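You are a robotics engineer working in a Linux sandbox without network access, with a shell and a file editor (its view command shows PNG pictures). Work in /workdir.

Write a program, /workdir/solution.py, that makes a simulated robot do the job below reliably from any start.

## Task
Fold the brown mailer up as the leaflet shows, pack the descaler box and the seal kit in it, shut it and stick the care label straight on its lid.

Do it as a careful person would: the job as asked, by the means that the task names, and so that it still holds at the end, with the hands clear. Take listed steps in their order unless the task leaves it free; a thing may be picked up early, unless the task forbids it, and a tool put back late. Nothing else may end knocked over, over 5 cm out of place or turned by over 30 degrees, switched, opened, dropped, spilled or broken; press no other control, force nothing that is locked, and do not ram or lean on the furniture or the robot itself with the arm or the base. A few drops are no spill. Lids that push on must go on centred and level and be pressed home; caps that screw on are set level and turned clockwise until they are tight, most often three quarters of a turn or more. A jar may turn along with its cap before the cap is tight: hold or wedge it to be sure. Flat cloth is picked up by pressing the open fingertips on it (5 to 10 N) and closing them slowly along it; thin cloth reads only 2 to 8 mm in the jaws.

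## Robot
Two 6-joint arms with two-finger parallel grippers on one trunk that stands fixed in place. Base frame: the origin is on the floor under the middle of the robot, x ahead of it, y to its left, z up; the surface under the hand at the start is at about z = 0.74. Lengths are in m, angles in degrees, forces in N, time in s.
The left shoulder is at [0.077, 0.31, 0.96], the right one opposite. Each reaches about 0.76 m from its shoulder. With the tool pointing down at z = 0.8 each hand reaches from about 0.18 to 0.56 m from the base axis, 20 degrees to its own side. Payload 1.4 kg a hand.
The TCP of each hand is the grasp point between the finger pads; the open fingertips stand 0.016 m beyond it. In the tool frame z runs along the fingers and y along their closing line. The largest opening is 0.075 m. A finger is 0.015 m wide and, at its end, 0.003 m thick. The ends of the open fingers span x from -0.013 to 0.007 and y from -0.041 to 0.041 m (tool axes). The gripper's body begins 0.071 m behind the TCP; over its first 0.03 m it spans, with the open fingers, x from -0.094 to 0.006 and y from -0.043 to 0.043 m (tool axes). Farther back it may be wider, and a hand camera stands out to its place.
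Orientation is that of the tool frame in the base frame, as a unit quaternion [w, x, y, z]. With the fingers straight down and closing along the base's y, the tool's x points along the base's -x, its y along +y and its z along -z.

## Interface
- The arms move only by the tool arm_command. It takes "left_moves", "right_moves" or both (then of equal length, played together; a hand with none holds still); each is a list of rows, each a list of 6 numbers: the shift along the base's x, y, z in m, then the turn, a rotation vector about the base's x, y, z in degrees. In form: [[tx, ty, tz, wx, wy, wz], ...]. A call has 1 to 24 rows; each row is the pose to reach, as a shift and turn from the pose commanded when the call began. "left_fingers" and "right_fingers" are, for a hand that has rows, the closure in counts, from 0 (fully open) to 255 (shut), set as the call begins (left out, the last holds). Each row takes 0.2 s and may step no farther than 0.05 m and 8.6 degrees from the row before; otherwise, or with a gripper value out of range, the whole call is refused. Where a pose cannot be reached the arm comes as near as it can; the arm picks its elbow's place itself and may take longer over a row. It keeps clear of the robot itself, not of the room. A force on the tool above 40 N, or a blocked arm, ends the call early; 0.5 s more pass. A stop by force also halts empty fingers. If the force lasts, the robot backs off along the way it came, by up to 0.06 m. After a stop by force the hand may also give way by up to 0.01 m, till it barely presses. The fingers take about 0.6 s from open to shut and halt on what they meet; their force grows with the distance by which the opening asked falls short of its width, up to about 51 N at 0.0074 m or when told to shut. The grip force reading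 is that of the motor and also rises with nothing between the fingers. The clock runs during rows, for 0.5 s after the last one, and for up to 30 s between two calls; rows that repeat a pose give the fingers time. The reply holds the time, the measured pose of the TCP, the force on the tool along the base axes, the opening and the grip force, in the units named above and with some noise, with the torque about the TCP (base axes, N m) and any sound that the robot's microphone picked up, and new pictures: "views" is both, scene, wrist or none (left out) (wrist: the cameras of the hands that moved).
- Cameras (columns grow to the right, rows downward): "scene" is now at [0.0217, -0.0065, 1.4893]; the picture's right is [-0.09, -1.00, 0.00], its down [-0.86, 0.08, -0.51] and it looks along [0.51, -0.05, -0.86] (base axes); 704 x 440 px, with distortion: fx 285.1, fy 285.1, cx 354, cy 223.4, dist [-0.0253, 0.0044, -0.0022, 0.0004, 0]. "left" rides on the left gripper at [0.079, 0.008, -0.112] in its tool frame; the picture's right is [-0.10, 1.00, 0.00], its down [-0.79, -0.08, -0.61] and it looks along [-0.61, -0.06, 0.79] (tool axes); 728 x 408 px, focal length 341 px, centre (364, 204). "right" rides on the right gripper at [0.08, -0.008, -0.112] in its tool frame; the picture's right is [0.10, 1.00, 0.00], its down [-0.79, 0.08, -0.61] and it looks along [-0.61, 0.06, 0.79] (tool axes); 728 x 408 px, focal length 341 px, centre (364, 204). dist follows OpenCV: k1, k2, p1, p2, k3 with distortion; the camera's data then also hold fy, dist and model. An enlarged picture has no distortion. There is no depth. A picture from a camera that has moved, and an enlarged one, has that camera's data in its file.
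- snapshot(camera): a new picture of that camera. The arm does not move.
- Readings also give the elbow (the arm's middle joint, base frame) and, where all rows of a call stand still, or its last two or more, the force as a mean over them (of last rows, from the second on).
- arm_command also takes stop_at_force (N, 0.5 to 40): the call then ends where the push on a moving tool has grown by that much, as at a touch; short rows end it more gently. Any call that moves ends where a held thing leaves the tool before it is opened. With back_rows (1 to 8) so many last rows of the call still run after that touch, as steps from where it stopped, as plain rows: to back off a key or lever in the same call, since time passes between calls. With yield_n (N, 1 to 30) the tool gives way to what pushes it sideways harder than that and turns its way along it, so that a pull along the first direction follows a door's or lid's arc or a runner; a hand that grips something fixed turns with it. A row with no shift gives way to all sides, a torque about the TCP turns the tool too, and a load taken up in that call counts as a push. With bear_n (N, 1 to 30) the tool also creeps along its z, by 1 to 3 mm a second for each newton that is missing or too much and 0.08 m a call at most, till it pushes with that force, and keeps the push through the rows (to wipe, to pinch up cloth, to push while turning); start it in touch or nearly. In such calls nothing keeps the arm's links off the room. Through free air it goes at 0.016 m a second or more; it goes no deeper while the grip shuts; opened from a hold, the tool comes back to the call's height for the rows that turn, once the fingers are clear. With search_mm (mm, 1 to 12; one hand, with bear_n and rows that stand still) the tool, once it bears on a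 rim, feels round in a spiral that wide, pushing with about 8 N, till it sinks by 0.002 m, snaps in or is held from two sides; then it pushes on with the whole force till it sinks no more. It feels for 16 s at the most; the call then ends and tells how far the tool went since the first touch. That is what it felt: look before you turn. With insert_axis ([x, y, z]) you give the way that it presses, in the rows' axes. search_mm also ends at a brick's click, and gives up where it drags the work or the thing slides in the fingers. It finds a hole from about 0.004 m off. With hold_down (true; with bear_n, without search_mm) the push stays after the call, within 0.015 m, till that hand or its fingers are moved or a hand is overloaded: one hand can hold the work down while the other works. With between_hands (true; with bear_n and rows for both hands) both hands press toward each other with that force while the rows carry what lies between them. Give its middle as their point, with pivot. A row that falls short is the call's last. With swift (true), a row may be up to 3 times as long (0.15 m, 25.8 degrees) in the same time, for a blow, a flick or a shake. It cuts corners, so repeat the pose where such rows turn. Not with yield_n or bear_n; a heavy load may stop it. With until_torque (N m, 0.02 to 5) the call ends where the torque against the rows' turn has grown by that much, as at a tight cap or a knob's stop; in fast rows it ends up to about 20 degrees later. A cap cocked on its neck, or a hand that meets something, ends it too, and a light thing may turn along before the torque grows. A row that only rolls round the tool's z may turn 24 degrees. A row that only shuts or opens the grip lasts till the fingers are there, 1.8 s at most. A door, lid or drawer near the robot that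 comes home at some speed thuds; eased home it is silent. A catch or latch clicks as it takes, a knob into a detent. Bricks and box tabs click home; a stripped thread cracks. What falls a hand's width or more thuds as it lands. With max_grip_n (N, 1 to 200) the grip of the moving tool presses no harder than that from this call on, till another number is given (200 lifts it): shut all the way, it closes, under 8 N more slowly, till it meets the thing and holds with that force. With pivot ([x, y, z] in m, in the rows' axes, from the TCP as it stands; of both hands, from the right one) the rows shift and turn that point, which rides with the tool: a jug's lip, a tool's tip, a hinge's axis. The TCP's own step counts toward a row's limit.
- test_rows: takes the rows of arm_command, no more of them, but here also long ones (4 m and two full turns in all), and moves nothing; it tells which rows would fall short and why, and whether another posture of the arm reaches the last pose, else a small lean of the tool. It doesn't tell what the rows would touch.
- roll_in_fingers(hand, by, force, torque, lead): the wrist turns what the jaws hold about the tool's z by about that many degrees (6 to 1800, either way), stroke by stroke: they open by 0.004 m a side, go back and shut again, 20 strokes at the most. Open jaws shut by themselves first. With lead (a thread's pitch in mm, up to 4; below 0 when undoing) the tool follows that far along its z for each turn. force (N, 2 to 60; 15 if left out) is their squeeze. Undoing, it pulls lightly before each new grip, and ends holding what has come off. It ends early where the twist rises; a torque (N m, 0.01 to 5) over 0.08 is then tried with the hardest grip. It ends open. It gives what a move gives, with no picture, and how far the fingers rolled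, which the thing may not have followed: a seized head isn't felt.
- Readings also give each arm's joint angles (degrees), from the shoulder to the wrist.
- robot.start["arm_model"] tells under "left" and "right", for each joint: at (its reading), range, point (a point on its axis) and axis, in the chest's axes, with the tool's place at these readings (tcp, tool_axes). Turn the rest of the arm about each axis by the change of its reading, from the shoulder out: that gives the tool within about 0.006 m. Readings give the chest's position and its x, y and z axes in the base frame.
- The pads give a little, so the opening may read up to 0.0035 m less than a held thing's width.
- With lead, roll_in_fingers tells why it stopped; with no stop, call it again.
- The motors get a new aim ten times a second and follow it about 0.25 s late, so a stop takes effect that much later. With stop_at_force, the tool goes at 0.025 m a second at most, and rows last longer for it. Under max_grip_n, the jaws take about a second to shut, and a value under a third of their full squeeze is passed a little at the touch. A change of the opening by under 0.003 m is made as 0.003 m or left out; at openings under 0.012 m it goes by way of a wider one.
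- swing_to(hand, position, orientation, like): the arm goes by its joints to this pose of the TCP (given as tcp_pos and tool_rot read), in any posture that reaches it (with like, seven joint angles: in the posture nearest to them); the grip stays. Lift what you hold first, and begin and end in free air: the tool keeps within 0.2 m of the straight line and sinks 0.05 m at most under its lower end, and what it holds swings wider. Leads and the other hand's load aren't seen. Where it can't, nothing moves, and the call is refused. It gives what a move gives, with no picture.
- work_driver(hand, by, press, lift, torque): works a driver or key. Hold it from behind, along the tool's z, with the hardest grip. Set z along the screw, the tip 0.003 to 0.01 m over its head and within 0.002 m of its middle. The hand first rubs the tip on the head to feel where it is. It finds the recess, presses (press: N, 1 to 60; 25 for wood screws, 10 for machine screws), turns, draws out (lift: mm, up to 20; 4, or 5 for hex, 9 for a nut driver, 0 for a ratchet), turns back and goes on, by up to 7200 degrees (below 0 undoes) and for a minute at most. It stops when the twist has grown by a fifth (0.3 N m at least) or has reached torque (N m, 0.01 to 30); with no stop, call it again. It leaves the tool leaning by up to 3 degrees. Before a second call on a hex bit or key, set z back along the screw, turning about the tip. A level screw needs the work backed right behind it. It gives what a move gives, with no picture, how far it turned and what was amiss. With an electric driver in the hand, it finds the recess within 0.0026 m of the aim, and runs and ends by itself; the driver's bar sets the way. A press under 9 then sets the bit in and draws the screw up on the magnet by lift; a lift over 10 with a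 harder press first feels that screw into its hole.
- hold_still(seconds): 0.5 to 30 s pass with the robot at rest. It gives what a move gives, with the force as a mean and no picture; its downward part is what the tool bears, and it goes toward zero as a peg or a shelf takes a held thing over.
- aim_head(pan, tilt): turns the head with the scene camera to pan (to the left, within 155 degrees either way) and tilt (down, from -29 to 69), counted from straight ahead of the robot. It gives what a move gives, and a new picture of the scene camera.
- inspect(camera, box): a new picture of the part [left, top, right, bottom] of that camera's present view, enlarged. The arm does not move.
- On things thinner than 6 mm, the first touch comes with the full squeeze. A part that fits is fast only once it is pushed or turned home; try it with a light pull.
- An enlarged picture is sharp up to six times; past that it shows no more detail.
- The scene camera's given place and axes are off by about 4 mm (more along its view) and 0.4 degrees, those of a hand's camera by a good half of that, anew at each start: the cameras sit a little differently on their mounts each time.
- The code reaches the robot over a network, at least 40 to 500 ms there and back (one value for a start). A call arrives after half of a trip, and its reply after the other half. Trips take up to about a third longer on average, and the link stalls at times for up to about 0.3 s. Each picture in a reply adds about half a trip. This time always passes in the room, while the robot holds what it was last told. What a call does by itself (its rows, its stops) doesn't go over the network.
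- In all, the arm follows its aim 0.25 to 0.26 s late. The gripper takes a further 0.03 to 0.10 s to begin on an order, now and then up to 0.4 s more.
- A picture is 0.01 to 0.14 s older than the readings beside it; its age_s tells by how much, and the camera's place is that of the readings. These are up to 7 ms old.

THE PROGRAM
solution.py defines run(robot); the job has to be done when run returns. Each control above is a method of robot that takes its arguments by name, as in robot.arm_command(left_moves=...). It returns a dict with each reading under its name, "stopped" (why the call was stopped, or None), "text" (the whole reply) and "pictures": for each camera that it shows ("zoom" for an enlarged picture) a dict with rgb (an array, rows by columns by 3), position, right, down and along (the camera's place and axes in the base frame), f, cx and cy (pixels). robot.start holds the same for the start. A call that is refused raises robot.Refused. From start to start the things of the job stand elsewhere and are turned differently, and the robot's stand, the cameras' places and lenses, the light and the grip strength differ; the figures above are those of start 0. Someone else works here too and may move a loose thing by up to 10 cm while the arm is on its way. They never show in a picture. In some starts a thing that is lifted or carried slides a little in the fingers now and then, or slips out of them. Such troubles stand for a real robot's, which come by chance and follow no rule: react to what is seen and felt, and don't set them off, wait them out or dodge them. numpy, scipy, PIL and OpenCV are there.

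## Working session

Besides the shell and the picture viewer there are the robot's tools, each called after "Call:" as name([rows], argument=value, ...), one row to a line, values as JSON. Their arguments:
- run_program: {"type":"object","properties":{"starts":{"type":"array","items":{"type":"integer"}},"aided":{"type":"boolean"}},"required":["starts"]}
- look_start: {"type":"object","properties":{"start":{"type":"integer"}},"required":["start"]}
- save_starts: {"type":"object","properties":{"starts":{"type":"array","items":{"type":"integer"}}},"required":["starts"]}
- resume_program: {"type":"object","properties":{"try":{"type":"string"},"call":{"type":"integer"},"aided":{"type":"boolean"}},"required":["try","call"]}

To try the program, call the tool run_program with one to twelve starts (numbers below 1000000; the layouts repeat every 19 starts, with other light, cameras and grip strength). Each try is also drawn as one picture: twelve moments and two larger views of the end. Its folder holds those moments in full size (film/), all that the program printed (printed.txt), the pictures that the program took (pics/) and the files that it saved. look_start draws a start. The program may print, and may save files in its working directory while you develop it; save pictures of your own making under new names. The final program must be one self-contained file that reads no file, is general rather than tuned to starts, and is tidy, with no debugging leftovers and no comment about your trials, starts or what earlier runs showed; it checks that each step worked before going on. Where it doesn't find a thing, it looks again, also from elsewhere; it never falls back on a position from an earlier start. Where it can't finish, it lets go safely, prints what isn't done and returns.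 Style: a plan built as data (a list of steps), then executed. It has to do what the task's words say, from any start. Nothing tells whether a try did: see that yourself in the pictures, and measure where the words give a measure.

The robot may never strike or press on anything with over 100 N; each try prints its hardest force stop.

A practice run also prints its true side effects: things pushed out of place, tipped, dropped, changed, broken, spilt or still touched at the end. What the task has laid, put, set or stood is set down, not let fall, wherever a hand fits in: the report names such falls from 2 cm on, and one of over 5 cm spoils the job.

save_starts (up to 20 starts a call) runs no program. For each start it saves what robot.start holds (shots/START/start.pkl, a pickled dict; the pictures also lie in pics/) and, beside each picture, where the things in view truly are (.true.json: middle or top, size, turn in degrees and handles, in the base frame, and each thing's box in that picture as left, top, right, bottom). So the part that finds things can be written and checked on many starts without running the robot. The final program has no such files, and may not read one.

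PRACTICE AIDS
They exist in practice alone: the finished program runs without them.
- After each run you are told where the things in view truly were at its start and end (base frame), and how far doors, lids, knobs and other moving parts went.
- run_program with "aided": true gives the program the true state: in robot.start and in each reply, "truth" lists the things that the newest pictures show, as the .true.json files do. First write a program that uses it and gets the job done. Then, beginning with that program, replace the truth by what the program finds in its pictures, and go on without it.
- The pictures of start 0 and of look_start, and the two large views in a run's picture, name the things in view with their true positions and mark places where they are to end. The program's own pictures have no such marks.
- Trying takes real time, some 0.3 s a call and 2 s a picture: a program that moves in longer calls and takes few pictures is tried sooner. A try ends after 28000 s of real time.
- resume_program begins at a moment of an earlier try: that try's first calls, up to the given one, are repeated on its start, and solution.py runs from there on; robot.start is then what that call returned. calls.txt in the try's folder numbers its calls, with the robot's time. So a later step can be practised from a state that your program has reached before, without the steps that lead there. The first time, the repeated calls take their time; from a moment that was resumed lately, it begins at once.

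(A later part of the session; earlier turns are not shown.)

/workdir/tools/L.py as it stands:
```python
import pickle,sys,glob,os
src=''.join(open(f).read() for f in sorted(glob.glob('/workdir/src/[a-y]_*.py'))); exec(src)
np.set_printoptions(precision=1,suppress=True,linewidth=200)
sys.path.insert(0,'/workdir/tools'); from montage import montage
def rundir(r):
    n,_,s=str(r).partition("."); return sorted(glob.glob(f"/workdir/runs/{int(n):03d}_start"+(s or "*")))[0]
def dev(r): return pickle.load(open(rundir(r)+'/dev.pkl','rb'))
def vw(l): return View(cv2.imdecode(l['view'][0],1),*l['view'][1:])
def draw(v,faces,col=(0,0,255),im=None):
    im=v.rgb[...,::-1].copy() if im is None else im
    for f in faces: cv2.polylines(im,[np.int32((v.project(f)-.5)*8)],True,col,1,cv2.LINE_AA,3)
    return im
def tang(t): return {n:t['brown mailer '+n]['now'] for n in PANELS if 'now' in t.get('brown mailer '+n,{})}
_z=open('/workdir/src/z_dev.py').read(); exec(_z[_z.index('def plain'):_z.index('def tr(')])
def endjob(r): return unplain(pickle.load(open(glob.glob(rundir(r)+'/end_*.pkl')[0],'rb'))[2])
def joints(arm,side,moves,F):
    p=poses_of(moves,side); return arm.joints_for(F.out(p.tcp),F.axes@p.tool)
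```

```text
============================================================================================================================================================================================================================================================================================================================================================================================================================================================================================================================================================================================================================================================================================================================================================================================================================================================================================================================================================================================================================================================================================================================================================================================================================================================================================================================================================================================================================================================================================================================================================================================================================================================================================================================================================================================================================================================================================================================================================================
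 TROUBLE in [4] slide the blank to where both hands reach it: the mailer is not to be seen calls 156 real 267 sim 326.3 clicks 0 retries ['90 slide the blank to where both hands reach it'] box [ 530.  -52. -109.] seal [-338. -137.   17.] y-50 t0 desc [-405. -188.   17.] y-55 t0 care [270. 103.  75.] y26 t0

start 195: the program ran to its end; ended at 1103 s after 460 calls; force stops 0; side effects: none; picture: runs/096_start195/film.png
truly, at the start (base frame, m): brown mailer middle [0.375, 0.059, 0.741], turned -96.0 degrees; descaler box middle [0.374, 0.29, 0.759], turned -8.0 degrees; brown mailer inside top [0.379, 0.058, 0.742], turned -96.0 degrees; seal kit middle [0.382, 0.373, 0.758], turned -3.0 degrees; care label middle [0.474, -0.271, 0.815], turned -115.0 degrees; brown mailer right front ear middle [0.292, -0.03, 0.741], turned to -0.0 degrees (shut 90.0, open 0.0); brown mailer left inner wall middle [0.395, 0.23, 0.741], turned to -0.1 degrees (shut 90.0, open 0.0); brown mailer left wall top middle [0.391, 0.199, 0.741], turned to -0.1 degrees (shut 90.0, open 0.0); care set board middle [0.378, 0.331, 0.745], turned -6.0 degrees; brown mailer left front ear middle [0.314, 0.165, 0.741], turned to -0.0 degrees (shut 90.0, open 0.0); brown mailer left outer wall middle [0.388, 0.168, 0.741], turned to 0.1 degrees (shut 90.0, open 0.0); brown mailer right outer wall middle [0.363, -0.05, 0.741], turned to -0.0 degrees (shut 90.0, open 0.0); brown mailer right wall top middle [0.36, -0.082, 0.741], turned to 0.0 degrees (shut 90.0, open 0.0); brown mailer front wall middle [0.301, 0.067, 0.741], turned to 0.0 degrees (shut 90.0, open 0.0); brown mailer right inner wall middle [0.356, -0.112, 0.741], turned to 0.0 degrees (shut 90.0, open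 0.0); brown mailer left back ear middle [0.459, 0.148, 0.741], turned to 0.0 degrees (shut 90.0, open 0.0)
truly, at the end (base frame, m): brown mailer middle [0.397, 0.016, 0.741], turned -76.0 degrees; seal kit middle [0.395, 0.044, 0.751], turned 12.0 degrees; care label middle [0.404, -0.006, 0.799], turned -77.0 degrees; care set board middle [0.38, 0.362, 0.744], turned -5.0 degrees; trim ring middle [0.531, 0.47, 0.758], turned -90.0 degrees; trim ring middle [0.531, 0.54, 0.758], turned -90.0 degrees; panel dial middle [0.579, 0.47, 0.756], turned -90.0 degrees; panel dial rack middle [0.571, 0.505, 0.749], turned -90.0 degrees; label feeder middle [0.528, -0.296, 0.777], turned -115.0 degrees; panel dial middle [0.579, 0.54, 0.756], turned -90.0 degrees; display bezel middle [0.619, 0.505, 0.753], turned -90.0 degrees; brown mailer left wall top middle [0.378, 0.093, 0.799], turned to 88.8 degrees (shut 90.0, open 0.0); brown mailer left outer wall middle [0.378, 0.095, 0.77], turned to 89.6 degrees (shut 90.0, open 0.0); brown mailer left front ear middle [0.353, 0.086, 0.768], turned to 89.9 degrees (shut 90.0, open 0.0); brown mailer left inner wall middle [0.379, 0.09, 0.771], turned to 90.5 degrees (shut 90.0, open 0.0); brown mailer left lid wing middle [0.381, 0.084, 0.776], turned to 96.5 degrees (shut 90.0, open 0.0)
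truly, parts that move: brown mailer right front ear turns from 90 (shut) to 0 (open) degrees: -0 at the start, -24.7 to 170.6 on the way, 89.9 at the end; brown mailer left inner wall turns from 90 (shut) to 0 (open) degrees: -0.1 at the start, -0.1 to 109.7 on the way, 90.5 at the end; brown mailer left wall top turns from 90 (shut) to 0 (open) degrees: -0.1 at the start, -0.1 to 97.9 on the way, 88.8 at the end; brown mailer left front ear turns from 90 (shut) to 0 (open) degrees: -0 at the start, -24.7 to 169.9 on the way, 89.9 at the end; brown mailer left outer wall turns from 90 (shut) to 0 (open) degrees: 0.1 at the start, -0.6 to 90.5 on the way, 89.6 at the end; brown mailer right outer wall turns from 90 (shut) to 0 (open) degrees: -0 at the start, -0.2 to 90.5 on the way, 89.6 at the end; brown mailer right wall top turns from 90 (shut) to 0 (open) degrees: 0 at the start, 0 to 102.5 on the way, 89.9 at the end; brown mailer front wall turns from 90 (shut) to 0 (open) degrees: 0 at the start, 0 to 151.6 on the way, 89.3 at the end
ox [ 2. 30. -2.] near 53 in clear the board out of the way
  #46 seal kit [ 2. 30. -1.] near 136 in clear the board out of the way
  #46 care set board [ 2. 31. -1.] near 96 in clear the board out of the way
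  #418 brown mailer [ 23. -10.   0.] near 96 in stick the label on the lid
  #418 descaler box [32. -9.  0.] near 69 in stick the label on the lid
  #418 seal kit [ 16. -10.   0.] near 69 in stick the label on the lid

============================================================================================================================================================================================================================================================================================================================================================================================================================================================================================================================================================================================================================================================================================================================================================================================================================================================================================================================================================================================================================================================================================================================================================================================================================================================================================================================================================================================================================================================================================================================================================================================================================================================================================================================================================================================================================================================================================================================================================================
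 DONE calls 460 real 754 sim 1102.9 clicks 2 retries [] box [397.  16. -76.] seal [-28.   5.  11.] y88 t0 desc [31.  4. 11.] y89 t0 care [23.  1. 59.] y-1 t3 llw=96 rlw=96

start 196: the program ran to its end; ended at 1325 s after 477 calls; force stops 0; side effects: none; picture: runs/096_start196/film.png
truly, at the start (base frame, m): brown mailer middle [0.416, 0.016, 0.741], turned -106.0 degrees; descaler box middle [0.398, 0.265, 0.758], turned -105.0 degrees; brown mailer inside top [0.42, 0.015, 0.742], turned -106.0 degrees; seal kit middle [0.48, 0.248, 0.758], turned -100.0 degrees; care label middle [0.523, -0.354, 0.815], turned -107.0 degrees; brown mailer left front ear middle [0.372, 0.13, 0.741], turned to -0.0 degrees (shut 90.0, open 0.0); brown mailer left wall top middle [0.454, 0.152, 0.741], turned to -0.1 degrees (shut 90.0, open 0.0); care set board middle [0.439, 0.256, 0.745], turned -102.0 degrees; brown mailer right front ear middle [0.319, -0.059, 0.741], turned to 0.0 degrees (shut 90.0, open 0.0); brown mailer left outer wall middle [0.446, 0.122, 0.741], turned to 0.1 degrees (shut 90.0, open 0.0); brown mailer left inner wall middle [0.462, 0.181, 0.741], turned to -0.1 degrees (shut 90.0, open 0.0); brown mailer right wall top middle [0.377, -0.12, 0.741], turned to -0.0 degrees (shut 90.0, open 0.0); brown mailer right inner wall middle [0.369, -0.15, 0.741], turned to -0.0 degrees (shut 90.0, open 0.0); brown mailer right outer wall middle [0.386, -0.09, 0.741], turned to 0.0 degrees (shut 90.0, open 0.0); brown mailer front wall middle [0.344, 0.036, 0.741], turned to 0.0 degrees (shut 90.0, open 0.0); brown mailer right back ear middle [0.459, -0.099, 0.741], turned to 0.0 degrees (shut 90.0, open 0.0)
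truly, at the end (base frame, m): brown mailer middle [0.405, -0.037, 0.741], turned -75.0 degrees; seal kit middle [0.402, -0.01, 0.751], turned -165.0 degrees; care label middle [0.411, -0.06, 0.798], turned -76.0 degrees; care set board middle [0.444, 0.28, 0.744], turned -103.0 degrees; trim ring middle [0.581, 0.49, 0.758], turned -90.0 degrees; trim ring middle [0.581, 0.42, 0.758], turned -90.0 degrees; label feeder middle [0.58, -0.372, 0.777], turned -107.0 degrees; panel dial rack middle [0.621, 0.455, 0.749], turned -90.0 degrees; panel dial middle [0.629, 0.49, 0.756], turned -90.0 degrees; panel dial middle [0.629, 0.42, 0.756], turned -90.0 degrees; brown mailer right front ear middle [0.4, -0.119, 0.768], turned to 89.9 degrees (shut 90.0, open 0.0); brown mailer right wall top middle [0.426, -0.113, 0.799], turned to 94.6 degrees (shut 90.0, open 0.0); brown mailer right outer wall middle [0.426, -0.115, 0.77], turned to 89.6 degrees (shut 90.0, open 0.0); brown mailer right inner wall middle [0.425, -0.11, 0.77], turned to 84.7 degrees (shut 90.0, open 0.0); brown mailer right lid wing middle [0.424, -0.103, 0.776], turned to 98.7 degrees (shut 90.0, open 0.0); display bezel middle [0.669, 0.455, 0.753], turned -90.0 degrees
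truly, parts that move: brown mailer left front ear turns from 90 (shut) to 0 (open) degrees: -0 at the start, -31.8 to 166.6 on the way, 89.8 at the end; brown mailer left wall top turns from 90 (shut) to 0 (open) degrees: -0.1 at the start, -0.1 to 100.8 on the way, 91.7 at the end; brown mailer right front ear turns from 90 (shut) to 0 (open) degrees: 0 at the start, -31.7 to 170.6 on the way, 89.9 at the end; brown mailer left outer wall turns from 90 (shut) to 0 (open) degrees: 0.1 at the start, -0.5 to 90.6 on the way, 89.6 at the end; brown mailer left inner wall turns from 90 (shut) to 0 (open) degrees: -0.1 at the start, -0.1 to 106.2 on the way, 87.5 at the end; brown mailer right wall top turns from 90 (shut) to 0 (open) degrees: -0 at the start, -0 to 102.6 on the way, 94.6 at the end; brown mailer right inner wall turns from 90 (shut) to 0 (open) degrees: -0 at the start, -0 to 111.3 on the way, 84.7 at the end; brown mailer right outer wall turns from 90 (shut) to 0 (open) degrees: 0 at the start, -0.2 to 90.5 on the way, 89.6 at the end
ear 74 in clear the board out of the way
  #47 seal kit [ 5. 22. -1.] near 73 in clear the board out of the way
  #47 care set board [ 5. 24. -1.] near 63 in clear the board out of the way
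  #435 brown mailer [ 38. -15.   0.] near 93 in stick the label on the lid
  #435 descaler box [ 48. -13.   0.] near 67 in stick the label on the lid
  #435 seal kit [ 28. -14.   0.] near 66 in stick the label on the lid

============================================================================================================================================================================================================================================================================================================================================================================================================================================================================================================================================================================================================================================================================================================================================================================================================================================================================================================================================================================================================================================================================================================================================================================================================================================================================================================================================================================================================================================================================================================================================================================================================================================================================================================================================================================================================================================================================================================================================================================
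 DONE calls 477 real 957 sim 1324.4 clicks 2 retries [] box [405. -37. -75.] seal [-27.   4.  11.] y-90 t0 desc [30.  2. 11.] y-90 t0 care [24. -0. 58.] y-1 t3 llw=99 riw=85 rlw=99 rwt=95

start 198: the program ran to its end; ended at 1159 s after 467 calls; force stops 0; side effects: none; picture: runs/096_start198/film.png
truly, at the start (base frame, m): brown mailer middle [0.401, -0.092, 0.741], turned -111.0 degrees; descaler box middle [0.488, 0.298, 0.757], turned -79.0 degrees; brown mailer inside top [0.405, -0.094, 0.742], turned -111.0 degrees; seal kit middle [0.57, 0.318, 0.757], turned -74.0 degrees; care label middle [0.465, -0.409, 0.815], turned -83.0 degrees; brown mailer front wall middle [0.331, -0.065, 0.741], turned to 0.0 degrees (shut 90.0, open 0.0); brown mailer right front ear middle [0.297, -0.158, 0.741], turned to -0.0 degrees (shut 90.0, open 0.0); brown mailer right outer wall middle [0.361, -0.195, 0.741], turned to -0.0 degrees (shut 90.0, open 0.0); brown mailer right wall top middle [0.35, -0.224, 0.741], turned to -0.0 degrees (shut 90.0, open 0.0); brown mailer right inner wall middle [0.339, -0.253, 0.741], turned to -0.0 degrees (shut 90.0, open 0.0); brown mailer left front ear middle [0.368, 0.026, 0.741], turned to -0.0 degrees (shut 90.0, open 0.0); brown mailer right back ear middle [0.434, -0.21, 0.741], turned to 0.0 degrees (shut 90.0, open 0.0); brown mailer back wall middle [0.471, -0.119, 0.741], turned to -0.0 degrees (shut 90.0, open 0.0); brown mailer left outer wall middle [0.441, 0.01, 0.741], turned to -0.0 degrees (shut 90.0, open 0.0); brown mailer left wall top middle [0.452, 0.04, 0.741], turned to -0.0 degrees (shut 90.0, open 0.0); brown mailer left back ear middle [0.505, -0.027, 0.741], turned to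 0.0 degrees (shut 90.0, open 0.0)
truly, at the end (base frame, m): brown mailer middle [0.424, -0.041, 0.741], turned -79.0 degrees; seal kit middle [0.418, -0.015, 0.751], turned 11.0 degrees; care label middle [0.427, -0.06, 0.798], turned -79.0 degrees; label feeder middle [0.525, -0.402, 0.777], turned -83.0 degrees; trim ring middle [0.581, 0.49, 0.758], turned -90.0 degrees; care set board middle [0.529, 0.308, 0.744], turned -76.0 degrees; trim ring middle [0.581, 0.42, 0.758], turned -90.0 degrees; panel dial rack middle [0.621, 0.455, 0.749], turned -90.0 degrees; panel dial middle [0.629, 0.49, 0.756], turned -90.0 degrees; panel dial middle [0.629, 0.42, 0.756], turned -90.0 degrees; brown mailer right front ear middle [0.413, -0.123, 0.768], turned to 89.9 degrees (shut 90.0, open 0.0); brown mailer right wall top middle [0.439, -0.118, 0.799], turned to 91.4 degrees (shut 90.0, open 0.0); brown mailer right outer wall middle [0.439, -0.12, 0.77], turned to 89.6 degrees (shut 90.0, open 0.0); brown mailer right inner wall middle [0.438, -0.115, 0.771], turned to 87.9 degrees (shut 90.0, open 0.0); brown mailer right lid wing middle [0.438, -0.109, 0.776], turned to 97.5 degrees (shut 90.0, open 0.0); display bezel middle [0.669, 0.455, 0.753], turned -90.0 degrees
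truly, parts that move: brown mailer front wall turns from 90 (shut) to 0 (open) degrees: 0 at the start, 0 to 153.2 on the way, 89.3 at the end; brown mailer right front ear turns from 90 (shut) to 0 (open) degrees: -0 at the start, -27.5 to 172 on the way, 89.9 at the end; brown mailer right outer wall turns from 90 (shut) to 0 (open) degrees: -0 at the start, -0.1 to 90.5 on the way, 89.6 at the end; brown mailer right wall top turns from 90 (shut) to 0 (open) degrees: -0 at the start, -0 to 103 on the way, 91.4 at the end; brown mailer right inner wall turns from 90 (shut) to 0 (open) degrees: -0 at the start, -0 to 108.7 on the way, 87.9 at the end; brown mailer left front ear turns from 90 (shut) to 0 (open) degrees: -0 at the start, -27.5 to 170.7 on the way, 89.8 at the end; brown mailer right back ear turns from 90 (shut) to 0 (open) degrees: 0 at the start, -14.7 to 163.6 on the way, 89.9 at the end; brown mailer back wall turns from 90 (shut) to 0 (open) degrees: -0 at the start, -0 to 147.9 on the way, 91.1 at the end
[422.9 -39.2 -78.9] e[-1.1  1.8  0.1] s0.97 
  label [-0.2 -1.4  0. ] -0.4 60 0.67
  #464 [423.2 -40.3 -78.9] e[-0.8  0.7  0.1] s0.97 
  label [-1.6 -1.5  0. ] -0.4 60 0.68

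[35] take the hands awayMOVED
  #425 brown mailer [15.  8.  0.] near 94 in stick the label on the lid
  #425 descaler box [24.  8.  0.] near 64 in stick the label on the lid
  #425 seal kit [9. 7. 0.] near 67 in stick the label on the lid

============================================================================================================================================================================================================================================================================================================================================================================================================================================================================================================================================================================================================================================================================================================================================================================================================================================================================================================================================================================================================================================================================================================================================================================================================================================================================================================================================================================================================================================================================================================================================================================================================================================================================================================================================================================================================================================================================================================================================================================
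 DONE calls 467 real 819 sim 1158.5 clicks 2 retries [] box [424. -41. -79.] seal [-27.  -1.  11.] y90 t0 desc [35. -3. 11.] y91 t0 care [19. -1. 58.] y0 t3 rlw=98 lwt=95 liw=84 llw=97

start 199: the program ran to its end; ended at 1235 s after 537 calls; force stops 0; side effects: none; picture: runs/096_start199/film.png
truly, at the start (base frame, m): brown mailer middle [0.472, -0.019, 0.741], turned 130.0 degrees; descaler box middle [0.483, 0.251, 0.757], turned 53.0 degrees; brown mailer inside top [0.469, -0.022, 0.742], turned 130.0 degrees; seal kit middle [0.414, 0.298, 0.757], turned 58.0 degrees; care label middle [0.521, -0.323, 0.815], turned -98.0 degrees; brown mailer right inner wall middle [0.361, 0.112, 0.741], turned to -0.0 degrees (shut 90.0, open 0.0); brown mailer right wall top middle [0.381, 0.089, 0.741], turned to -0.0 degrees (shut 90.0, open 0.0); brown mailer right outer wall middle [0.401, 0.065, 0.741], turned to -0.0 degrees (shut 90.0, open 0.0); brown mailer right lid wing middle [0.298, -0.044, 0.741], turned to 0.0 degrees (shut 90.0, open 0.0); brown mailer tuck flap middle [0.304, -0.161, 0.741], turned to -0.0 degrees (shut 90.0, open 0.0); brown mailer right back ear middle [0.353, 0.009, 0.741], turned to 0.0 degrees (shut 90.0, open 0.0); brown mailer lid middle [0.358, -0.115, 0.741], turned to -0.0 degrees (shut 90.0, open 0.0); brown mailer right front ear middle [0.465, 0.103, 0.741], turned to -0.0 degrees (shut 90.0, open 0.0); brown mailer back wall middle [0.415, -0.068, 0.741], turned to -0.0 degrees (shut 90.0, open 0.0); care set board middle [0.449, 0.274, 0.744], turned 56.0 degrees; brown mailer left lid wing middle [0.419, -0.187, 0.741], turned to 0.0 degrees (shut 90.0, open 0.0)
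truly, at the end (base frame, m): brown mailer middle [0.419, -0.03, 0.741], turned -73.0 degrees; seal kit middle [0.414, -0.004, 0.751], turned 17.0 degrees; care label middle [0.43, -0.051, 0.798], turned -73.0 degrees; care set board middle [0.449, 0.274, 0.744], turned 56.0 degrees; trim ring middle [0.581, 0.49, 0.758], turned -90.0 degrees; trim ring middle [0.581, 0.42, 0.758], turned -90.0 degrees; label feeder middle [0.58, -0.331, 0.777], turned -98.0 degrees; panel dial rack middle [0.621, 0.455, 0.749], turned -90.0 degrees; panel dial middle [0.629, 0.49, 0.756], turned -90.0 degrees; panel dial middle [0.629, 0.42, 0.756], turned -90.0 degrees; brown mailer right front ear middle [0.416, -0.113, 0.768], turned to 89.8 degrees (shut 90.0, open 0.0); brown mailer right wall top middle [0.441, -0.105, 0.799], turned to 92.9 degrees (shut 90.0, open 0.0); brown mailer right outer wall middle [0.442, -0.107, 0.77], turned to 89.6 degrees (shut 90.0, open 0.0); brown mailer right inner wall middle [0.441, -0.103, 0.771], turned to 86.4 degrees (shut 90.0, open 0.0); display bezel middle [0.669, 0.455, 0.753], turned -90.0 degrees; brown mailer right lid wing middle [0.439, -0.097, 0.776], turned to 96.4 degrees (shut 90.0, open 0.0)
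truly, parts that move: brown mailer right inner wall turns from 90 (shut) to 0 (open) degrees: -0 at the start, -0 to 109.1 on the way, 86.4 at the end; brown mailer right wall top turns from 90 (shut) to 0 (open) degrees: -0 at the start, -0 to 102.9 on the way, 92.9 at the end; brown mailer right outer wall turns from 90 (shut) to 0 (open) degrees: -0 at the start, -0.3 to 90.5 on the way, 89.6 at the end; brown mailer right lid wing turns from 90 (shut) to 0 (open) degrees: 0 at the start, -37.5 to 172 on the way, 96.4 at the end; brown mailer tuck flap turns from 90 (shut) to 0 (open) degrees: -0 at the start, -4.6 to 121.6 on the way, 88.1 at the end; brown mailer right back ear turns from 90 (shut) to 0 (open) degrees: 0 at the start, -15.4 to 168.3 on the way, 90 at the end; brown mailer lid turns from 90 (shut) to 0 (open) degrees: -0 at the start, -9.1 to 91.5 on the way, 91.5 at the end; brown mailer right front ear turns from 90 (shut) to 0 (open) degrees: -0 at the start, -29 to 169.4 on the way, 89.8 at the end
2.8 -73.1] e[-2.2 -2.8 -0.1] s0.95 
  label [2.4 4.1 0. ] -0.8 60 0.8
  #534 [416.9 -32.7 -73.1] e[-2.1 -2.7 -0.1] s0.97 
  label [2.4 3.5 0. ] -0.2 60 0.68

[35] take the hands awayMOVED
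  #495 brown mailer [ 20. -11.   0.] near 95 in stick the label on the lid
  #495 descaler box [27. -8.  0.] near 71 in stick the label on the lid
  #495 seal kit [ 14. -11.   0.] near 67 in stick the label on the lid

============================================================================================================================================================================================================================================================================================================================================================================================================================================================================================================================================================================================================================================================================================================================================================================================================================================================================================================================================================================================================================================================================================================================================================================================================================================================================================================================================================================================================================================================================================================================================================================================================================================================================================================================================================================================================================================================================================================================================================================
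 DONE calls 537 real 890 sim 1235.0 clicks 2 retries [] box [419. -30. -73.] seal [-26.   3.  11.] y90 t0 desc [31.  4. 11.] y89 t0 care [23.  4. 58.] y0 t3 rlw=96 riw=86 llw=96 lwt=95 liw=84

start 204: the program ran to its end; ended at 1175 s after 469 calls; force stops 0; side effects: none; picture: runs/096_start204/film.png
truly, at the start (base frame, m): brown mailer middle [0.319, -0.082, 0.741], turned -91.0 degrees; descaler box middle [0.352, 0.183, 0.757], turned -109.0 degrees; brown mailer inside top [0.323, -0.082, 0.742], turned -91.0 degrees; seal kit middle [0.433, 0.159, 0.757], turned -104.0 degrees; care label middle [0.389, -0.513, 0.815], turned -55.0 degrees; brown mailer left front ear middle [0.248, 0.018, 0.741], turned to -0.0 degrees (shut 90.0, open 0.0); brown mailer left outer wall middle [0.321, 0.028, 0.741], turned to -0.0 degrees (shut 90.0, open 0.0); brown mailer right inner wall middle [0.316, -0.253, 0.741], turned to -0.0 degrees (shut 90.0, open 0.0); brown mailer left wall top middle [0.322, 0.06, 0.741], turned to -0.0 degrees (shut 90.0, open 0.0); brown mailer right wall top middle [0.316, -0.223, 0.741], turned to -0.0 degrees (shut 90.0, open 0.0); brown mailer left inner wall middle [0.323, 0.09, 0.741], turned to -0.0 degrees (shut 90.0, open 0.0); brown mailer right outer wall middle [0.317, -0.192, 0.741], turned to -0.0 degrees (shut 90.0, open 0.0); brown mailer right back ear middle [0.39, -0.181, 0.741], turned to 0.0 degrees (shut 90.0, open 0.0); brown mailer front wall middle [0.245, -0.08, 0.741], turned to 0.0 degrees (shut 90.0, open 0.0); brown mailer left back ear middle [0.394, 0.015, 0.741], turned to 0.0 degrees (shut 90.0, open 0.0); brown mailer right front ear middle [0.244, -0.178, 0.741], turned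 to -0.0 degrees (shut 90.0, open 0.0)
truly, at the end (base frame, m): brown mailer middle [0.401, -0.085, 0.741], turned -71.0 degrees; brown mailer inside top [0.405, -0.084, 0.742], turned -71.0 degrees; seal kit middle [0.392, -0.059, 0.751], turned 19.0 degrees; care label middle [0.413, -0.105, 0.798], turned -70.0 degrees; label feeder middle [0.438, -0.478, 0.777], turned -55.0 degrees; trim ring middle [0.481, 0.39, 0.758], turned -90.0 degrees; trim ring middle [0.481, 0.32, 0.758], turned -90.0 degrees; panel dial middle [0.529, 0.39, 0.756], turned -90.0 degrees; panel dial rack middle [0.521, 0.355, 0.749], turned -90.0 degrees; panel dial middle [0.529, 0.32, 0.756], turned -90.0 degrees; display bezel middle [0.569, 0.355, 0.753], turned -90.0 degrees; care set board middle [0.392, 0.171, 0.744], turned -107.0 degrees; brown mailer right front ear middle [0.402, -0.168, 0.768], turned to 89.8 degrees (shut 90.0, open 0.0); brown mailer right wall top middle [0.427, -0.16, 0.799], turned to 90.4 degrees (shut 90.0, open 0.0); brown mailer right outer wall middle [0.428, -0.162, 0.77], turned to 89.6 degrees (shut 90.0, open 0.0); brown mailer right inner wall middle [0.426, -0.157, 0.771], turned to 88.9 degrees (shut 90.0, open 0.0)
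truly, parts that move: brown mailer left front ear turns from 90 (shut) to 0 (open) degrees: -0 at the start, -45.8 to 170.7 on the way, 89.9 at the end; brown mailer left outer wall turns from 90 (shut) to 0 (open) degrees: -0 at the start, -0.5 to 90.5 on the way, 89.6 at the end; brown mailer right inner wall turns from 90 (shut) to 0 (open) degrees: -0 at the start, -0 to 107.1 on the way, 88.9 at the end; brown mailer left wall top turns from 90 (shut) to 0 (open) degrees: -0 at the start, -0 to 102.7 on the way, 92.5 at the end; brown mailer right wall top turns from 90 (shut) to 0 (open) degrees: -0 at the start, -0 to 103.5 on the way, 90.4 at the end; brown mailer left inner wall turns from 90 (shut) to 0 (open) degrees: -0 at the start, -0 to 106 on the way, 86.8 at the end; brown mailer right outer wall turns from 90 (shut) to 0 (open) degrees: -0 at the start, -0.1 to 90.5 on the way, 89.6 at the end; brown mailer right back ear turns from 90 (shut) to 0 (open) degrees: 0 at the start, -18.7 to 168.9 on the way, 90 at the end
 -0.1 60 0.8
  #466 [401.3 -77.7 -70.9] e[0.3 7.3 0.1] s0.94 tf=110/88
  label [0.9 4.6 0. ] -0.0 60 0.78

[35] take the hands awayMOVED
  #205 brown mailer [16. -2.  0.] near 133 in make room for folding the walls
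  #427 brown mailer [15. 48.  0.] near 98 in stick the label on the lid
  #427 descaler box [27. 50.  0.] near 66 in stick the label on the lid
  #427 seal kit [ 6. 47.  0.] near 71 in stick the label on the lid

============================================================================================================================================================================================================================================================================================================================================================================================================================================================================================================================================================================================================================================================================================================================================================================================================================================================================================================================================================================================================================================================================================================================================================================================================================================================================================================================================================================================================================================================================================================================================================================================================================================================================================================================================================================================================================================================================================================================================================================
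 DONE calls 469 real 829 sim 1175.1 clicks 2 retries [] box [401. -85. -71.] seal [-28.  -0.  11.] y90 t0 desc [32.  1. 11.] y90 t0 care [23.  5. 58.] y1 t3 llw=98 rlw=98

start 208: the program ran to its end; ended at 959 s after 372 calls; force stops 0; side effects: none; picture: runs/096_start208/film.png
truly, at the start (base frame, m): brown mailer middle [0.341, -0.009, 0.741], turned -100.0 degrees; descaler box middle [0.336, 0.233, 0.759], turned 49.0 degrees; brown mailer inside top [0.345, -0.009, 0.742], turned -100.0 degrees; seal kit middle [0.27, 0.285, 0.758], turned 54.0 degrees; care label middle [0.313, -0.463, 0.815], turned -55.0 degrees; brown mailer left inner wall middle [0.372, 0.16, 0.741], turned to -0.0 degrees (shut 90.0, open 0.0); brown mailer left wall top middle [0.366, 0.13, 0.741], turned to -0.1 degrees (shut 90.0, open 0.0); brown mailer left outer wall middle [0.361, 0.1, 0.741], turned to -0.0 degrees (shut 90.0, open 0.0); care set board middle [0.303, 0.259, 0.745], turned 52.0 degrees; brown mailer left front ear middle [0.287, 0.101, 0.741], turned to 0.0 degrees (shut 90.0, open 0.0); brown mailer left back ear middle [0.431, 0.075, 0.741], turned to -0.0 degrees (shut 90.0, open 0.0); brown mailer right wall top middle [0.316, -0.148, 0.741], turned to 0.0 degrees (shut 90.0, open 0.0); brown mailer right outer wall middle [0.321, -0.117, 0.741], turned to -0.0 degrees (shut 90.0, open 0.0); brown mailer right inner wall middle [0.31, -0.178, 0.741], turned to 0.0 degrees (shut 90.0, open 0.0); brown mailer right front ear middle [0.251, -0.092, 0.741], turned to -0.0 degrees (shut 90.0, open 0.0); brown mailer left lid wing middle [0.505, 0.057, 0.741], turned to -0.0 degrees (shut 90.0, open 0.0)
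truly, at the end (base frame, m): brown mailer middle [0.369, -0.046, 0.741], turned -94.0 degrees; descaler box middle [0.371, -0.073, 0.751], turned -5.0 degrees; brown mailer inside top [0.373, -0.046, 0.742], turned -94.0 degrees; seal kit middle [0.249, 0.301, 0.757], turned 54.0 degrees; care label middle [0.313, -0.463, 0.815], turned -55.0 degrees; care set board middle [0.282, 0.276, 0.744], turned 52.0 degrees; brown mailer right lid wing middle [0.413, -0.143, 0.844], turned to -8.2 degrees (shut 90.0, open 0.0); brown mailer right wall top middle [0.363, -0.124, 0.799], turned to 91.7 degrees (shut 90.0, open 0.0); brown mailer right outer wall middle [0.362, -0.127, 0.77], turned to 89.5 degrees (shut 90.0, open 0.0); brown mailer right inner wall middle [0.363, -0.121, 0.771], turned to 87.6 degrees (shut 90.0, open 0.0); label feeder middle [0.362, -0.428, 0.777], turned -55.0 degrees; brown mailer lid middle [0.417, -0.049, 0.844], turned to -1.5 degrees (shut 90.0, open 0.0); brown mailer tuck flap middle [0.42, -0.05, 0.914], turned to 0.5 degrees (shut 90.0, open 0.0); brown mailer front wall middle [0.322, -0.042, 0.77], turned to 89.2 degrees (shut 90.0, open 0.0); brown mailer back wall middle [0.415, -0.049, 0.77], turned to 89.2 degrees (shut 90.0, open 0.0); trim ring middle [0.481, 0.37, 0.758], turned -90.0 degrees
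truly, parts that move: brown mailer left inner wall turns from 90 (shut) to 0 (open) degrees: -0 at the start, -0 to 109.2 on the way, 88 at the end; brown mailer left wall top turns from 90 (shut) to 0 (open) degrees: -0.1 at the start, -0.1 to 100.1 on the way, 91.3 at the end; brown mailer left outer wall turns from 90 (shut) to 0 (open) degrees: -0 at the start, -0.5 to 90.8 on the way, 89.5 at the end; brown mailer left front ear turns from 90 (shut) to 0 (open) degrees: 0 at the start, -28 to 170.3 on the way, 89.4 at the end; brown mailer left back ear turns from 90 (shut) to 0 (open) degrees: -0 at the start, -12.8 to 169 on the way, 89.4 at the end; brown mailer right wall top turns from 90 (shut) to 0 (open) degrees: 0 at the start, -0.3 to 103.5 on the way, 91.7 at the end; brown mailer right outer wall turns from 90 (shut) to 0 (open) degrees: -0 at the start, -0.1 to 90.5 on the way, 89.5 at the end; brown mailer right inner wall turns from 90 (shut) to 0 (open) degrees: 0 at the start, -0.1 to 107.5 on the way, 87.6 at the end
far as the arm can: row 2 (row 2: the arm would meet the robot's body; short by 0.008 m and 0.0 degrees)
MOVED
  #47 descaler box [-22.  17.  -2.] near 53 in clear the board out of the way
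  #47 seal kit [-21.  16.  -1.] near 136 in clear the board out of the way
  #47 care set board [-21.  17.  -1.] near 96 in clear the board out of the way

============================================================================================================================================================================================================================================================================================================================================================================================================================================================================================================================================================================================================================================================================================================================================================================================================================================================================================================================================================================================================================================================================================================================================================================================================================================================================================================================================================================================================================================================================================================================================================================================================================================================================================================================================================================================================================================================================================================================================================================
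 TROUBLE in [25] pack the seal kit: a hand fell short of its path calls 372 real 644 sim 959.2 clicks 2 retries ['351 pack the seal kit'] box [369. -46. -94.] seal [-338. -144.   17.] y148 t0 desc [27.  4. 11.] y89 t0 care [420. -27.  75.] y39 t0 rlw=-8
```

```bash
cd /workdir; grep -v '^=' runs/096_start193/printed.txt | cut -c1-200 | head -50; cat tools/vl.py | head -20
```

```text
[0] find the blank  #7 [ 457.8  -40.3 -109.3] e[ 3.8 -2.3 -0.3] s0.98 

[1] true up the scene camera  #15 [ 453.5  -40.7 -109.3] e[-0.5 -2.7 -0.3] s0.94 

[2] measure the arms roughly cal 9.1>0.2 cal 3.5>0.2 cal 1.0>0.5 cal 2.1>0.4 touch 0.9>1.0  #31 [ 453.9  -40.4 -109.4] e[-0.1 -3.4 -0.4] s0.94 
 cal 6.7>2.4 cal 7.5>0.5 cal 4.3>0.7 cal 3.7>1.2 touch 0.8>1.0  #46 [ 454.3  -40.6 -109.5] e[-0.7 -3.6 -0.5] s0.95 

[3] clear the board out of the way  goal [403.  -5. -90.] [56. 29. 25.] [41. 46. 53. 37.] [ 44.  45.  37. 125.] 0.11 now 74.96
  edge_to_shove None

[4] slide the blank to where both hands reach it  goal [395. -18. -90.] [71. 21. 33.] [16. 96. 31. 21.] [100.  34.  51. 228.] 0.50 now 83.57
  #55 [399.9 -16.7 -96.2] e[-0.1 -2.7 -0.2] s0.84 
  #64 [395.5 -19.1 -90.4] e[-0.5 -3.1 -0.4] s0.83 
  #75 [395.2 -19.1  89.5] e[ -0.8  -3.1 179.5] s0.53 
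  goal [405. -25. -90.] [-19.  31.  19.] [  9. 106. -25. -42.] [107.  44.  18.   5.] 26.82 now 169.74
  #83 [452.3 -62.3  69.2] e[  -0.7   -3.3 -179.8] s0.01 
  #85 [ 481.8 -118.4   -1.5] e[ 28.8 -59.4 109.5] s0.02 
  #87 [ 481.7 -118.5   -1.5] e[ 28.7 -59.5 109.5] s0.02 
  #89 [ 480.9 -120.4   -1.8] e[ 27.9 -61.4 109.2] s0.02 
Trying again to slide the blank to where both hands reach it, as the mailer is not to be seen.
  #103 [ 452.8  -62.3 -110.8] e[-0.2 -3.3  0.2] s0.94 
  goal [393. -16. -90.] [70. 19. 35.] [17. 94. 33. 23.] [ 98.  32.  50. 228.] 0.49 now 84.17
  #112 [400.1 -19.2 -97.1] e[ 0.1 -3.2 -0.1] s0.86 
  #121 [394.8 -16.3 -91.5] e[-0.2 -3.3 -0.5] s0.83 
  #132 [394.5 -16.3  88.5] e[ -0.5  -3.3 179.5] s0.52 
  goal [409. -28. -90.] [-24.  35.  19.] [  7. 110. -20. -38.] [104.  48.  18.   1.] 26.38 now 168.90
  #140 [447.8 -61.6  73.3] e[ -1.2  -3.6 179.3] s0.23 
  #141 [447.8 -61.7  73.3] e[ -1.2  -3.7 179.3] s0.21 
  #149 [528.9 -55.5  71.1] e[  -1.1   -3.5 -179.9] s-1.59 
  #151 [605.8 -36.8 136.6] e[  75.8   15.2 -114.4] s-0.20 
  #153 [605.5 -36.6 136.6] e[  75.5   15.4 -114.4] s-0.20 
  #155 [605.4 -36.5 136.7] e[  75.4   15.5 -114.3] s-0.20 
MOVED

 TROUBLE in [4] slide the blank to where both hands reach it: the mailer is not to be seen calls 156 real 267 sim 326.3 clicks 0 retries ['90 slide the blank to where both hands reach it'] box [ 530. 
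# vl.py run call [call...]  (negative = from the end); raw with r suffix
exec(open('/workdir/tools/L.py').read())
D=dev(sys.argv[1]); ims=[]; names=[]
for a in sys.argv[2:]:
    raw=a.endswith('r'); k=int(a.rstrip('r')); l=D['looks'][k] if k<0 else [l for l in D['looks'] if l['call']==k][0]; v=vw(l)
    ims.append(draw(v,[] if raw else mailer_faces(Frame(*l['out'][0]),l['out'][1]))); names.append(l['call'])
montage(ims,2,'/workdir/scratch/m.png',1.0,names)
```

```bash
cd /workdir; cat src/d_vision.py
```

```text
# ---------------------------------------------------------------- seeing

Hues = namedtuple("Hues", "warm pink light")
Block = namedtuple("Block", "length width height")
Found = namedtuple("Found", "frame bottom share")
NOT_FOUND = Found(None, 0, 0)
GOODS, BOARD = Block(78, 48, 18), Block(170, 110, 8)
CREASE_RANGES = {"wall": (0, 115), "lid": (-20, 95), "flap": (-5, 115), "ear": (-40, 130), "wing": (-30, 130)}
LABEL, FEEDER, LABEL_TO_FEEDER = Block(80, 46, 0), Block(120, 118, 75), 60


def hues(view, table=(0, 0, 0)):
    """Log colour ratios against the table's: card is warm, white and red are pink, green is the opposite."""
    red, green, blue = np.moveaxis(np.log(cv2.GaussianBlur(view.rgb.astype(np.float32), (0, 0), .7) + 8), -1, 0)
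    return Hues((red - blue) / 2 - table[0], (red + blue) / 2 - green - table[1], green - table[2])


def table_hue(view):
    """The commonest colour in front of the robot."""
    pixels = view.project(grid(np.arange(330, 620, 8), np.arange(-450, 450, 8), [0]))
    samples = np.column_stack([view.sample(image, pixels) for image in hues(view)])
    samples = samples[samples[:, 2] > np.nanpercentile(samples[:, 2], 80) - .5]
    votes = (np.linalg.norm(samples[::20, None, :2] - samples[:, :2], axis=2) < .025).sum(1)
    return np.median(samples[np.linalg.norm(samples[:, :2] - samples[::20][votes.argmax(), :2], axis=1) < .03], 0)


def ramp(values, middle, width):
    return np.clip((values - middle) / width, -1, 1)


def card_evidence(seen):
    """1 on card, -1 on the table, 0 on whatever may hide either."""
    lit = (seen.light > -1) | ((seen.warm > .15) & (seen.pink < .05))
    return ramp(seen.warm, .075, .04) * (lit & (np.abs(seen.pink) < .04 + np.abs(seen.warm) / 4))


def lit_warmth(view):
    seen = hues(view)
    return np.where(seen.light > 4.2, seen.warm, np.nan)


def block_faces(frame, block, bottom):
    low, high = (frame.out(rectangle(block.length, block.width, z)) for z in (bottom, bottom + block.height))
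    return [high] + [vec(low[k - 1], low[k], high[k], high[k - 1]) for k in range(4 if block.height else 0)]


def mailer_faces(frame, angles):
    return [frame.out(PANELS[name].corners @ rotation.T + shift) for name, (rotation, shift) in placements(angles).items()]


def cover(view, faces):
    """The pixels that these faces fill."""
    mask = np.zeros(view.rgb.shape[:2], np.uint8)
    pixels = np.int32(8 * np.clip(view.project(np.concatenate(faces)) - .5, -9999, 9999))
    for corners in np.split(pixels, np.cumsum([len(face) for face in faces[:-1]])):
        cv2.fillPoly(mask, [corners], 1, shift=3)
    return mask


def overlap(view, evidence, faces):
    mask = cover(view, faces)
    return cv2.mean(evidence, mask)[0] * cv2.countNonZero(mask)


def climb(score, start, steps, scales=(4, 2, 1)):
    """Pattern search for the highest score."""
    best, top, changes = start, score(start), np.diag(steps)[np.flatnonzero(steps)]
    for scale in scales:
        last = None
        while top != last:
            last = top
            for change in scale * np.vstack([changes, -changes]):
                while (value := score(best + change)) > top:
                    best, top = best + change, value
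    return best, top


def rim_samples(view, faces):
    """Points on the outer rim of the faces as blends of their corners, with outward normals in the picture."""
    corners, mask = np.concatenate(faces), cover(view, faces).astype(np.float32)
    blends, directions = edge_blends(faces, 3)
    points = blends @ corners
    pixels = view.project(points)
    normals = (view.project(points + directions) - pixels) @ vec((0, -1), (1, 0))
    normals /= np.linalg.norm(normals, axis=1, keepdims=True) + 1e-9
    outward = view.sample(mask, pixels - 2.5 * normals) - view.sample(mask, pixels + 2.5 * normals)
    keep = np.abs(outward) > .7
    return blends[keep], normals[keep] * np.sign(outward[keep, None])


Fit = namedtuple("Fit", "values matches share information")


def fit_rim(image, contrast, model, guess, spread, reaches):
    """Fits a model's rim to the places where the image drops, seeking within ever fewer pixels of it.

    The model turns values into a view and faces.
    """
    values, nothing = guess, Fit(guess, 0, 0, None)
    for reach in reaches:
        view, faces = model(values)
        blends, normals = rim_samples(view, faces)
        pixels = view.project(blends @ np.concatenate(faces))
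        offsets = np.arange(-reach - 2, reach + 2.1, .5)
        profiles = view.sample(image, pixels[:, None] + normals[:, None] * offsets[:, None])
        drops = np.nan_to_num(profiles[:, :-8] - profiles[:, 8:])
        peaks, found = drops.argmax(1)[:, None], drops.max(1) > contrast
        if found.sum() < 20:
            return nothing
        weights = np.maximum(drops - .6 * drops.max(1, keepdims=True), 1e-9) * (np.abs(np.arange(drops.shape[1]) - peaks) < 8)
        targets = pixels + normals * (weights @ offsets[4:-4] / weights.sum(1))[:, None]

        def misfit(trial):
            view, faces = model(trial)
            gaps = ((view.project(blends @ np.concatenate(faces)) - targets) * normals).sum(1)
            return np.r_[gaps[found], (trial - guess) / spread]

        result = least_squares(misfit, values, loss="cauchy", f_scale=max(.5, reach / 6), max_nfev=20)
        values = result.x
    matches = int((np.abs(result.fun[:-len(guess)]) < 1.2).sum())
    return Fit(values, matches, matches / len(found), result.jac.T @ result.jac)


def blobs(view, mask, z, area):
    """Frames along the long sides of the patches in a mask that have about this area at this height."""
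    contours, _ = cv2.findContours(cv2.morphologyEx(np.uint8(mask), cv2.MORPH_CLOSE, np.ones((3, 3))),
                                   cv2.RETR_LIST, cv2.CHAIN_APPROX_SIMPLE)
    frames = []
    for contour in contours:
        centre, sides, yaw = cv2.minAreaRect(np.float32(view.onto(contour[:, 0] + .5, z)[:, :2]))
        if .4 < sides[0] * sides[1] / area < 2.5:
            frames.append(Frame(*centre, yaw + 90 * (sides[0] < sides[1])))
    return frames


def bare_table(seen):
    pink = seen.pink - .1 * np.maximum(seen.light, 0)  # Bright patches come out paler.
    return np.uint8((np.abs(seen.warm) < .075) & (np.abs(pink + .02) < .06) & (seen.light > -1))


def outline(mask, least_area):
    """The filled convex outline round the wide patches of a mask."""
    _, regions, sizes, _ = cv2.connectedComponentsWithStats(cv2.morphologyEx(mask, cv2.MORPH_OPEN, np.ones((5, 5))))
    wide = cv2.findNonZero(np.uint8((regions > 0) & (sizes[regions, cv2.CC_STAT_AREA] > least_area)))
    if wide is None:
        raise Trouble("the table is not to be seen")
    return cv2.fillConvexPoly(0 * mask, cv2.convexHull(wide), 1)


def densest(view, evidence, width, z):
    """Yields the places on the table, well apart, where the evidence is strongest over so many pixels."""
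    places = grid(np.arange(250, 700, 10), np.arange(-600, 450, 10), [z])
    density = np.nan_to_num(view.sample(cv2.blur(evidence, (width, width)), view.project(places)), nan=-1)
    while True:
        place = places[density.argmax()]
        density[np.linalg.norm(places - place, axis=1) < 110] = -1
        yield place


def find_blank(view, table):
    """The flat blank, wherever it lies and however it is turned."""
    small, warmth, blank = view.shrunk(2), lit_warmth(view), BLANK - BLANK_MIDDLE
    seen = hues(small, table)
    evidence = np.where(outline(bare_table(seen), 300), card_evidence(seen), np.float32(-.3))
    middle = next(densest(small, evidence, 35, 0))
    found = sorted((climb(lambda pose: overlap(small, evidence, [Frame(*pose).out(blank)]), vec(*middle[:2], yaw), (4, 4, 2))
                    for yaw in range(0, 360, 20)), key=lambda each: -each[1])
    fits = [fit_rim(warmth, .06, lambda pose: (view, [Frame(*pose).out(blank)]), pose, vec(20, 20, 10), (8, 4, 2))
            for pose, _ in found[:8]]
    best = max(fits, key=lambda fit: fit.matches)
    return Found(Frame(*best.values).shifted(*-BLANK_MIDDLE[:2]), 0, best.share)


def fit_block(view, image, contrast, pose, block, bottom, height_doubt):
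    fit = fit_rim(image, contrast, lambda values: (view, block_faces(Frame(*values[:3]), block, values[3])),
                  vec(*pose, bottom), vec(20, 20, 20, height_doubt), (12, 6, 3))
    return Found(Frame(*fit.values[:3]), fit.values[3], fit.share)


def find_goods(view, table, pinkness, near, reach, height_doubt=.1, hidden=0):
    """The red (pinkness 1) or green (-1) one of the goods, lying flat within reach of a point and at about its height."""
    bottom = near[2]
    colour = np.where(hidden, np.nan, pinkness * hues(view, table).pink)
    evidence = np.nan_to_num(ramp(colour, .12, .05) + .3)
    found = [climb(lambda pose: overlap(view, evidence, block_faces(Frame(*pose), GOODS, bottom)), seed.pose, (1, 1, 2))
             for seed in blobs(view, evidence > .3, bottom + GOODS.height, GOODS.length * GOODS.width)
             if np.linalg.norm(seed.origin - near) < reach]
    return max((fit_block(view, colour, .07, pose, GOODS, bottom, height_doubt) for pose, _ in found),
               key=lambda each: each.share, default=NOT_FOUND)


def feeder_of(label):
    return label.shifted(0, LABEL_TO_FEEDER)


def whiteness(view):
    """Brightness in blue as a share of the brightest patch's, with the label's print wiped out."""
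    blue = cv2.morphologyEx(cv2.GaussianBlur(view.rgb[..., 2].astype(np.float32), (0, 0), .7), cv2.MORPH_CLOSE, np.ones((7, 7)))
    return blue / np.percentile(blue, 99.7)


def refind_label(view, frame, height, height_doubt):
    """The label, lying level near where it is expected."""
    white = whiteness(view)
    evidence = ramp(white, .84, .07)
    pose, _ = climb(lambda pose: overlap(view, evidence, block_faces(Frame(*pose), LABEL, height)), frame.pose, (1, 1, 1))
    return fit_block(view, white, .1, pose, LABEL, height, height_doubt)


def find_label(view, table):
    """The white label on its dark feeder, with v toward the feeder."""
    seen = hues(view, table)
    white = np.where(seen.light < -.45, ramp(seen.light, -.45, .2), np.maximum(ramp(seen.pink, .02, .02), -.3))
    dark = -ramp(seen.light, -.55, .2)

    def score(pose):
        label = block_faces(Frame(*pose), LABEL, FEEDER.height)
        return overlap(view, white - dark, label) + overlap(view, dark, label + block_faces(feeder_of(Frame(*pose)), FEEDER, 0))

    found = []
    for feeder in islice(densest(view, dark * outline(bare_table(seen), 1200), 50, FEEDER.height), 4):
        climbs = [climb(score, Frame(*feeder[:2], yaw).shifted(0, -LABEL_TO_FEEDER).pose, (1, 1, 1), (8, 3, 1))
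                  for yaw in range(0, 360, 45)]
        found += [refind_label(view, Frame(*pose), FEEDER.height, .1) for pose, _ in sorted(climbs, key=lambda each: -each[1])[:3]]
    return max(found, key=lambda each: each.share)


def sharpness(view):
    """High on the edges and corrugated rims of the card, a little below zero on its faces."""
    slope = np.tanh(np.hypot(*np.gradient(hues(view).light)) / .08)
    return 2 * cv2.GaussianBlur(slope, (0, 0), 1.3) - cv2.GaussianBlur(slope, (0, 0), 5) - .25


def visible_edges(view, faces):
    lines = np.zeros(view.rgb.shape[:2], np.uint8)
    for face in sorted(faces, key=lambda face: -np.linalg.norm(face.mean(0) - view.place)):
        corners = [np.int32(8 * np.clip(view.project(face) - .5, -9999, 9999))]
        cv2.polylines(cv2.fillPoly(lines, corners, 0, shift=3), corners, True, 1, 2, shift=3)
    return lines


def unhidden(view, balls):
    """The pixels that none of these balls hides."""
    mask = np.ones(view.rgb.shape[:2], np.uint8)
    for at, radius in balls:
        depth = (at - view.place) @ view.axes[:, 2]
        if depth > 2 * radius:
            cv2.circle(mask, np.int32(view.project(at)).tolist(), int(radius * view.focal[0] / depth), 0, -1)
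    return mask


def card_on_table(view, table, on_table, balls):
    """Card evidence for the unhidden pixels that have the table top behind them."""
    rows, columns = view.rgb.shape[:2]
    pixels = grid(np.arange(rows), np.arange(columns))[:, ::-1] + .5
    return card_evidence(hues(view, table)) * unhidden(view, balls) * on_table(view.onto(pixels, 0)).reshape(rows, columns)


def find_mailer(view, table, on_table, balls, frame, angles, worked, locked):
    """The mailer near where it was, with the creases just worked on as expected or anywhere else.

    Returns its frame, its angles and how well card fills its outline.
    """
    small, clear = view.shrunk(2), unhidden(view, balls)
    evidence, edges = card_on_table(small, table, on_table, balls), sharpness(view) * clear
    loose = worked + [name for name in angles if name not in worked and name not in locked]
    ranges = [CREASE_RANGES[name.split()[-1]] for name in worked]
    usual = vec(*frame.pose, *(angles[name] for name in loose))

    def angles_of(values):
        return {**angles, **dict(zip(loose, values[3:]))}

    def faces(values):
        return mailer_faces(Frame(*values[:3]), angles_of(values))

    def score(values):
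        if any(not low <= angle <= high for angle, (low, high) in zip(values[3:], ranges)):
            return -np.inf
        shape = faces(values)
        return overlap(small, evidence, shape) + (edges[visible_edges(view, shape) > 0].sum() - np.abs(values - usual)[3:].sum()) / 2

    values = usual
    for _ in range(2):
        values, _ = climb(score, values, [.7, .7, .5] + [0] * len(loose), (16, 6, 2, 1))
        for index, (low, high) in enumerate(ranges, 3):
            trials = np.tile(values, ((high - low) // 3 + 1, 1))
            trials[:, index] = np.linspace(low, high, len(trials))
            values = max([values, *trials], key=score)
    values, top = climb(score, values, [.5, .5, .3] + [1] * len(loose), (4, 2, 1))
    fitted = fit_rim(np.where(clear, lit_warmth(view), np.nan), .06, lambda values: (view, faces(values)), values,
                     vec(3, 3, 2, *[1.5] * len(loose)), (5, 3, 2)).values
    # The rim gives the finer measure, except of creases that show by their edges within the outline.
    kept = [index < 3 or score(np.where(pick, fitted, values)) > top - 150 for index, pick in enumerate(np.eye(len(values)))]
    values = np.where(kept, fitted, values)
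    inside = evidence[cover(small, faces(values)) * unhidden(small, balls) > 0]
    return Frame(*values[:3]), angles_of(values), ((inside > .5).sum() - 8 * (inside < -.5).sum()) / max(len(inside), 1)


def find_moved_mailer(view, table, on_table, balls, frame, angles):
    """Roughly where the mailer lies after it was pushed a hand's width or so."""
    evidence, edges = card_on_table(view, table, on_table, balls), sharpness(view) * unhidden(view, balls)
    shape = mailer_faces(Frame(0, 0, 0), angles)

    def score(pose):
        faces = [Frame(*pose).out(face) for face in shape]
        return overlap(view, evidence, faces) + 2 * edges[visible_edges(view, faces) > 0].sum()

    seeds = sorted(frame.pose + grid(np.arange(-100, 101, 25), np.arange(-100, 101, 25), [-30, 0, 30]), key=score)
    return Frame(*max((climb(score, seed, (2, 2, 2)) for seed in seeds[-6:]), key=lambda found: found[1])[0])
```

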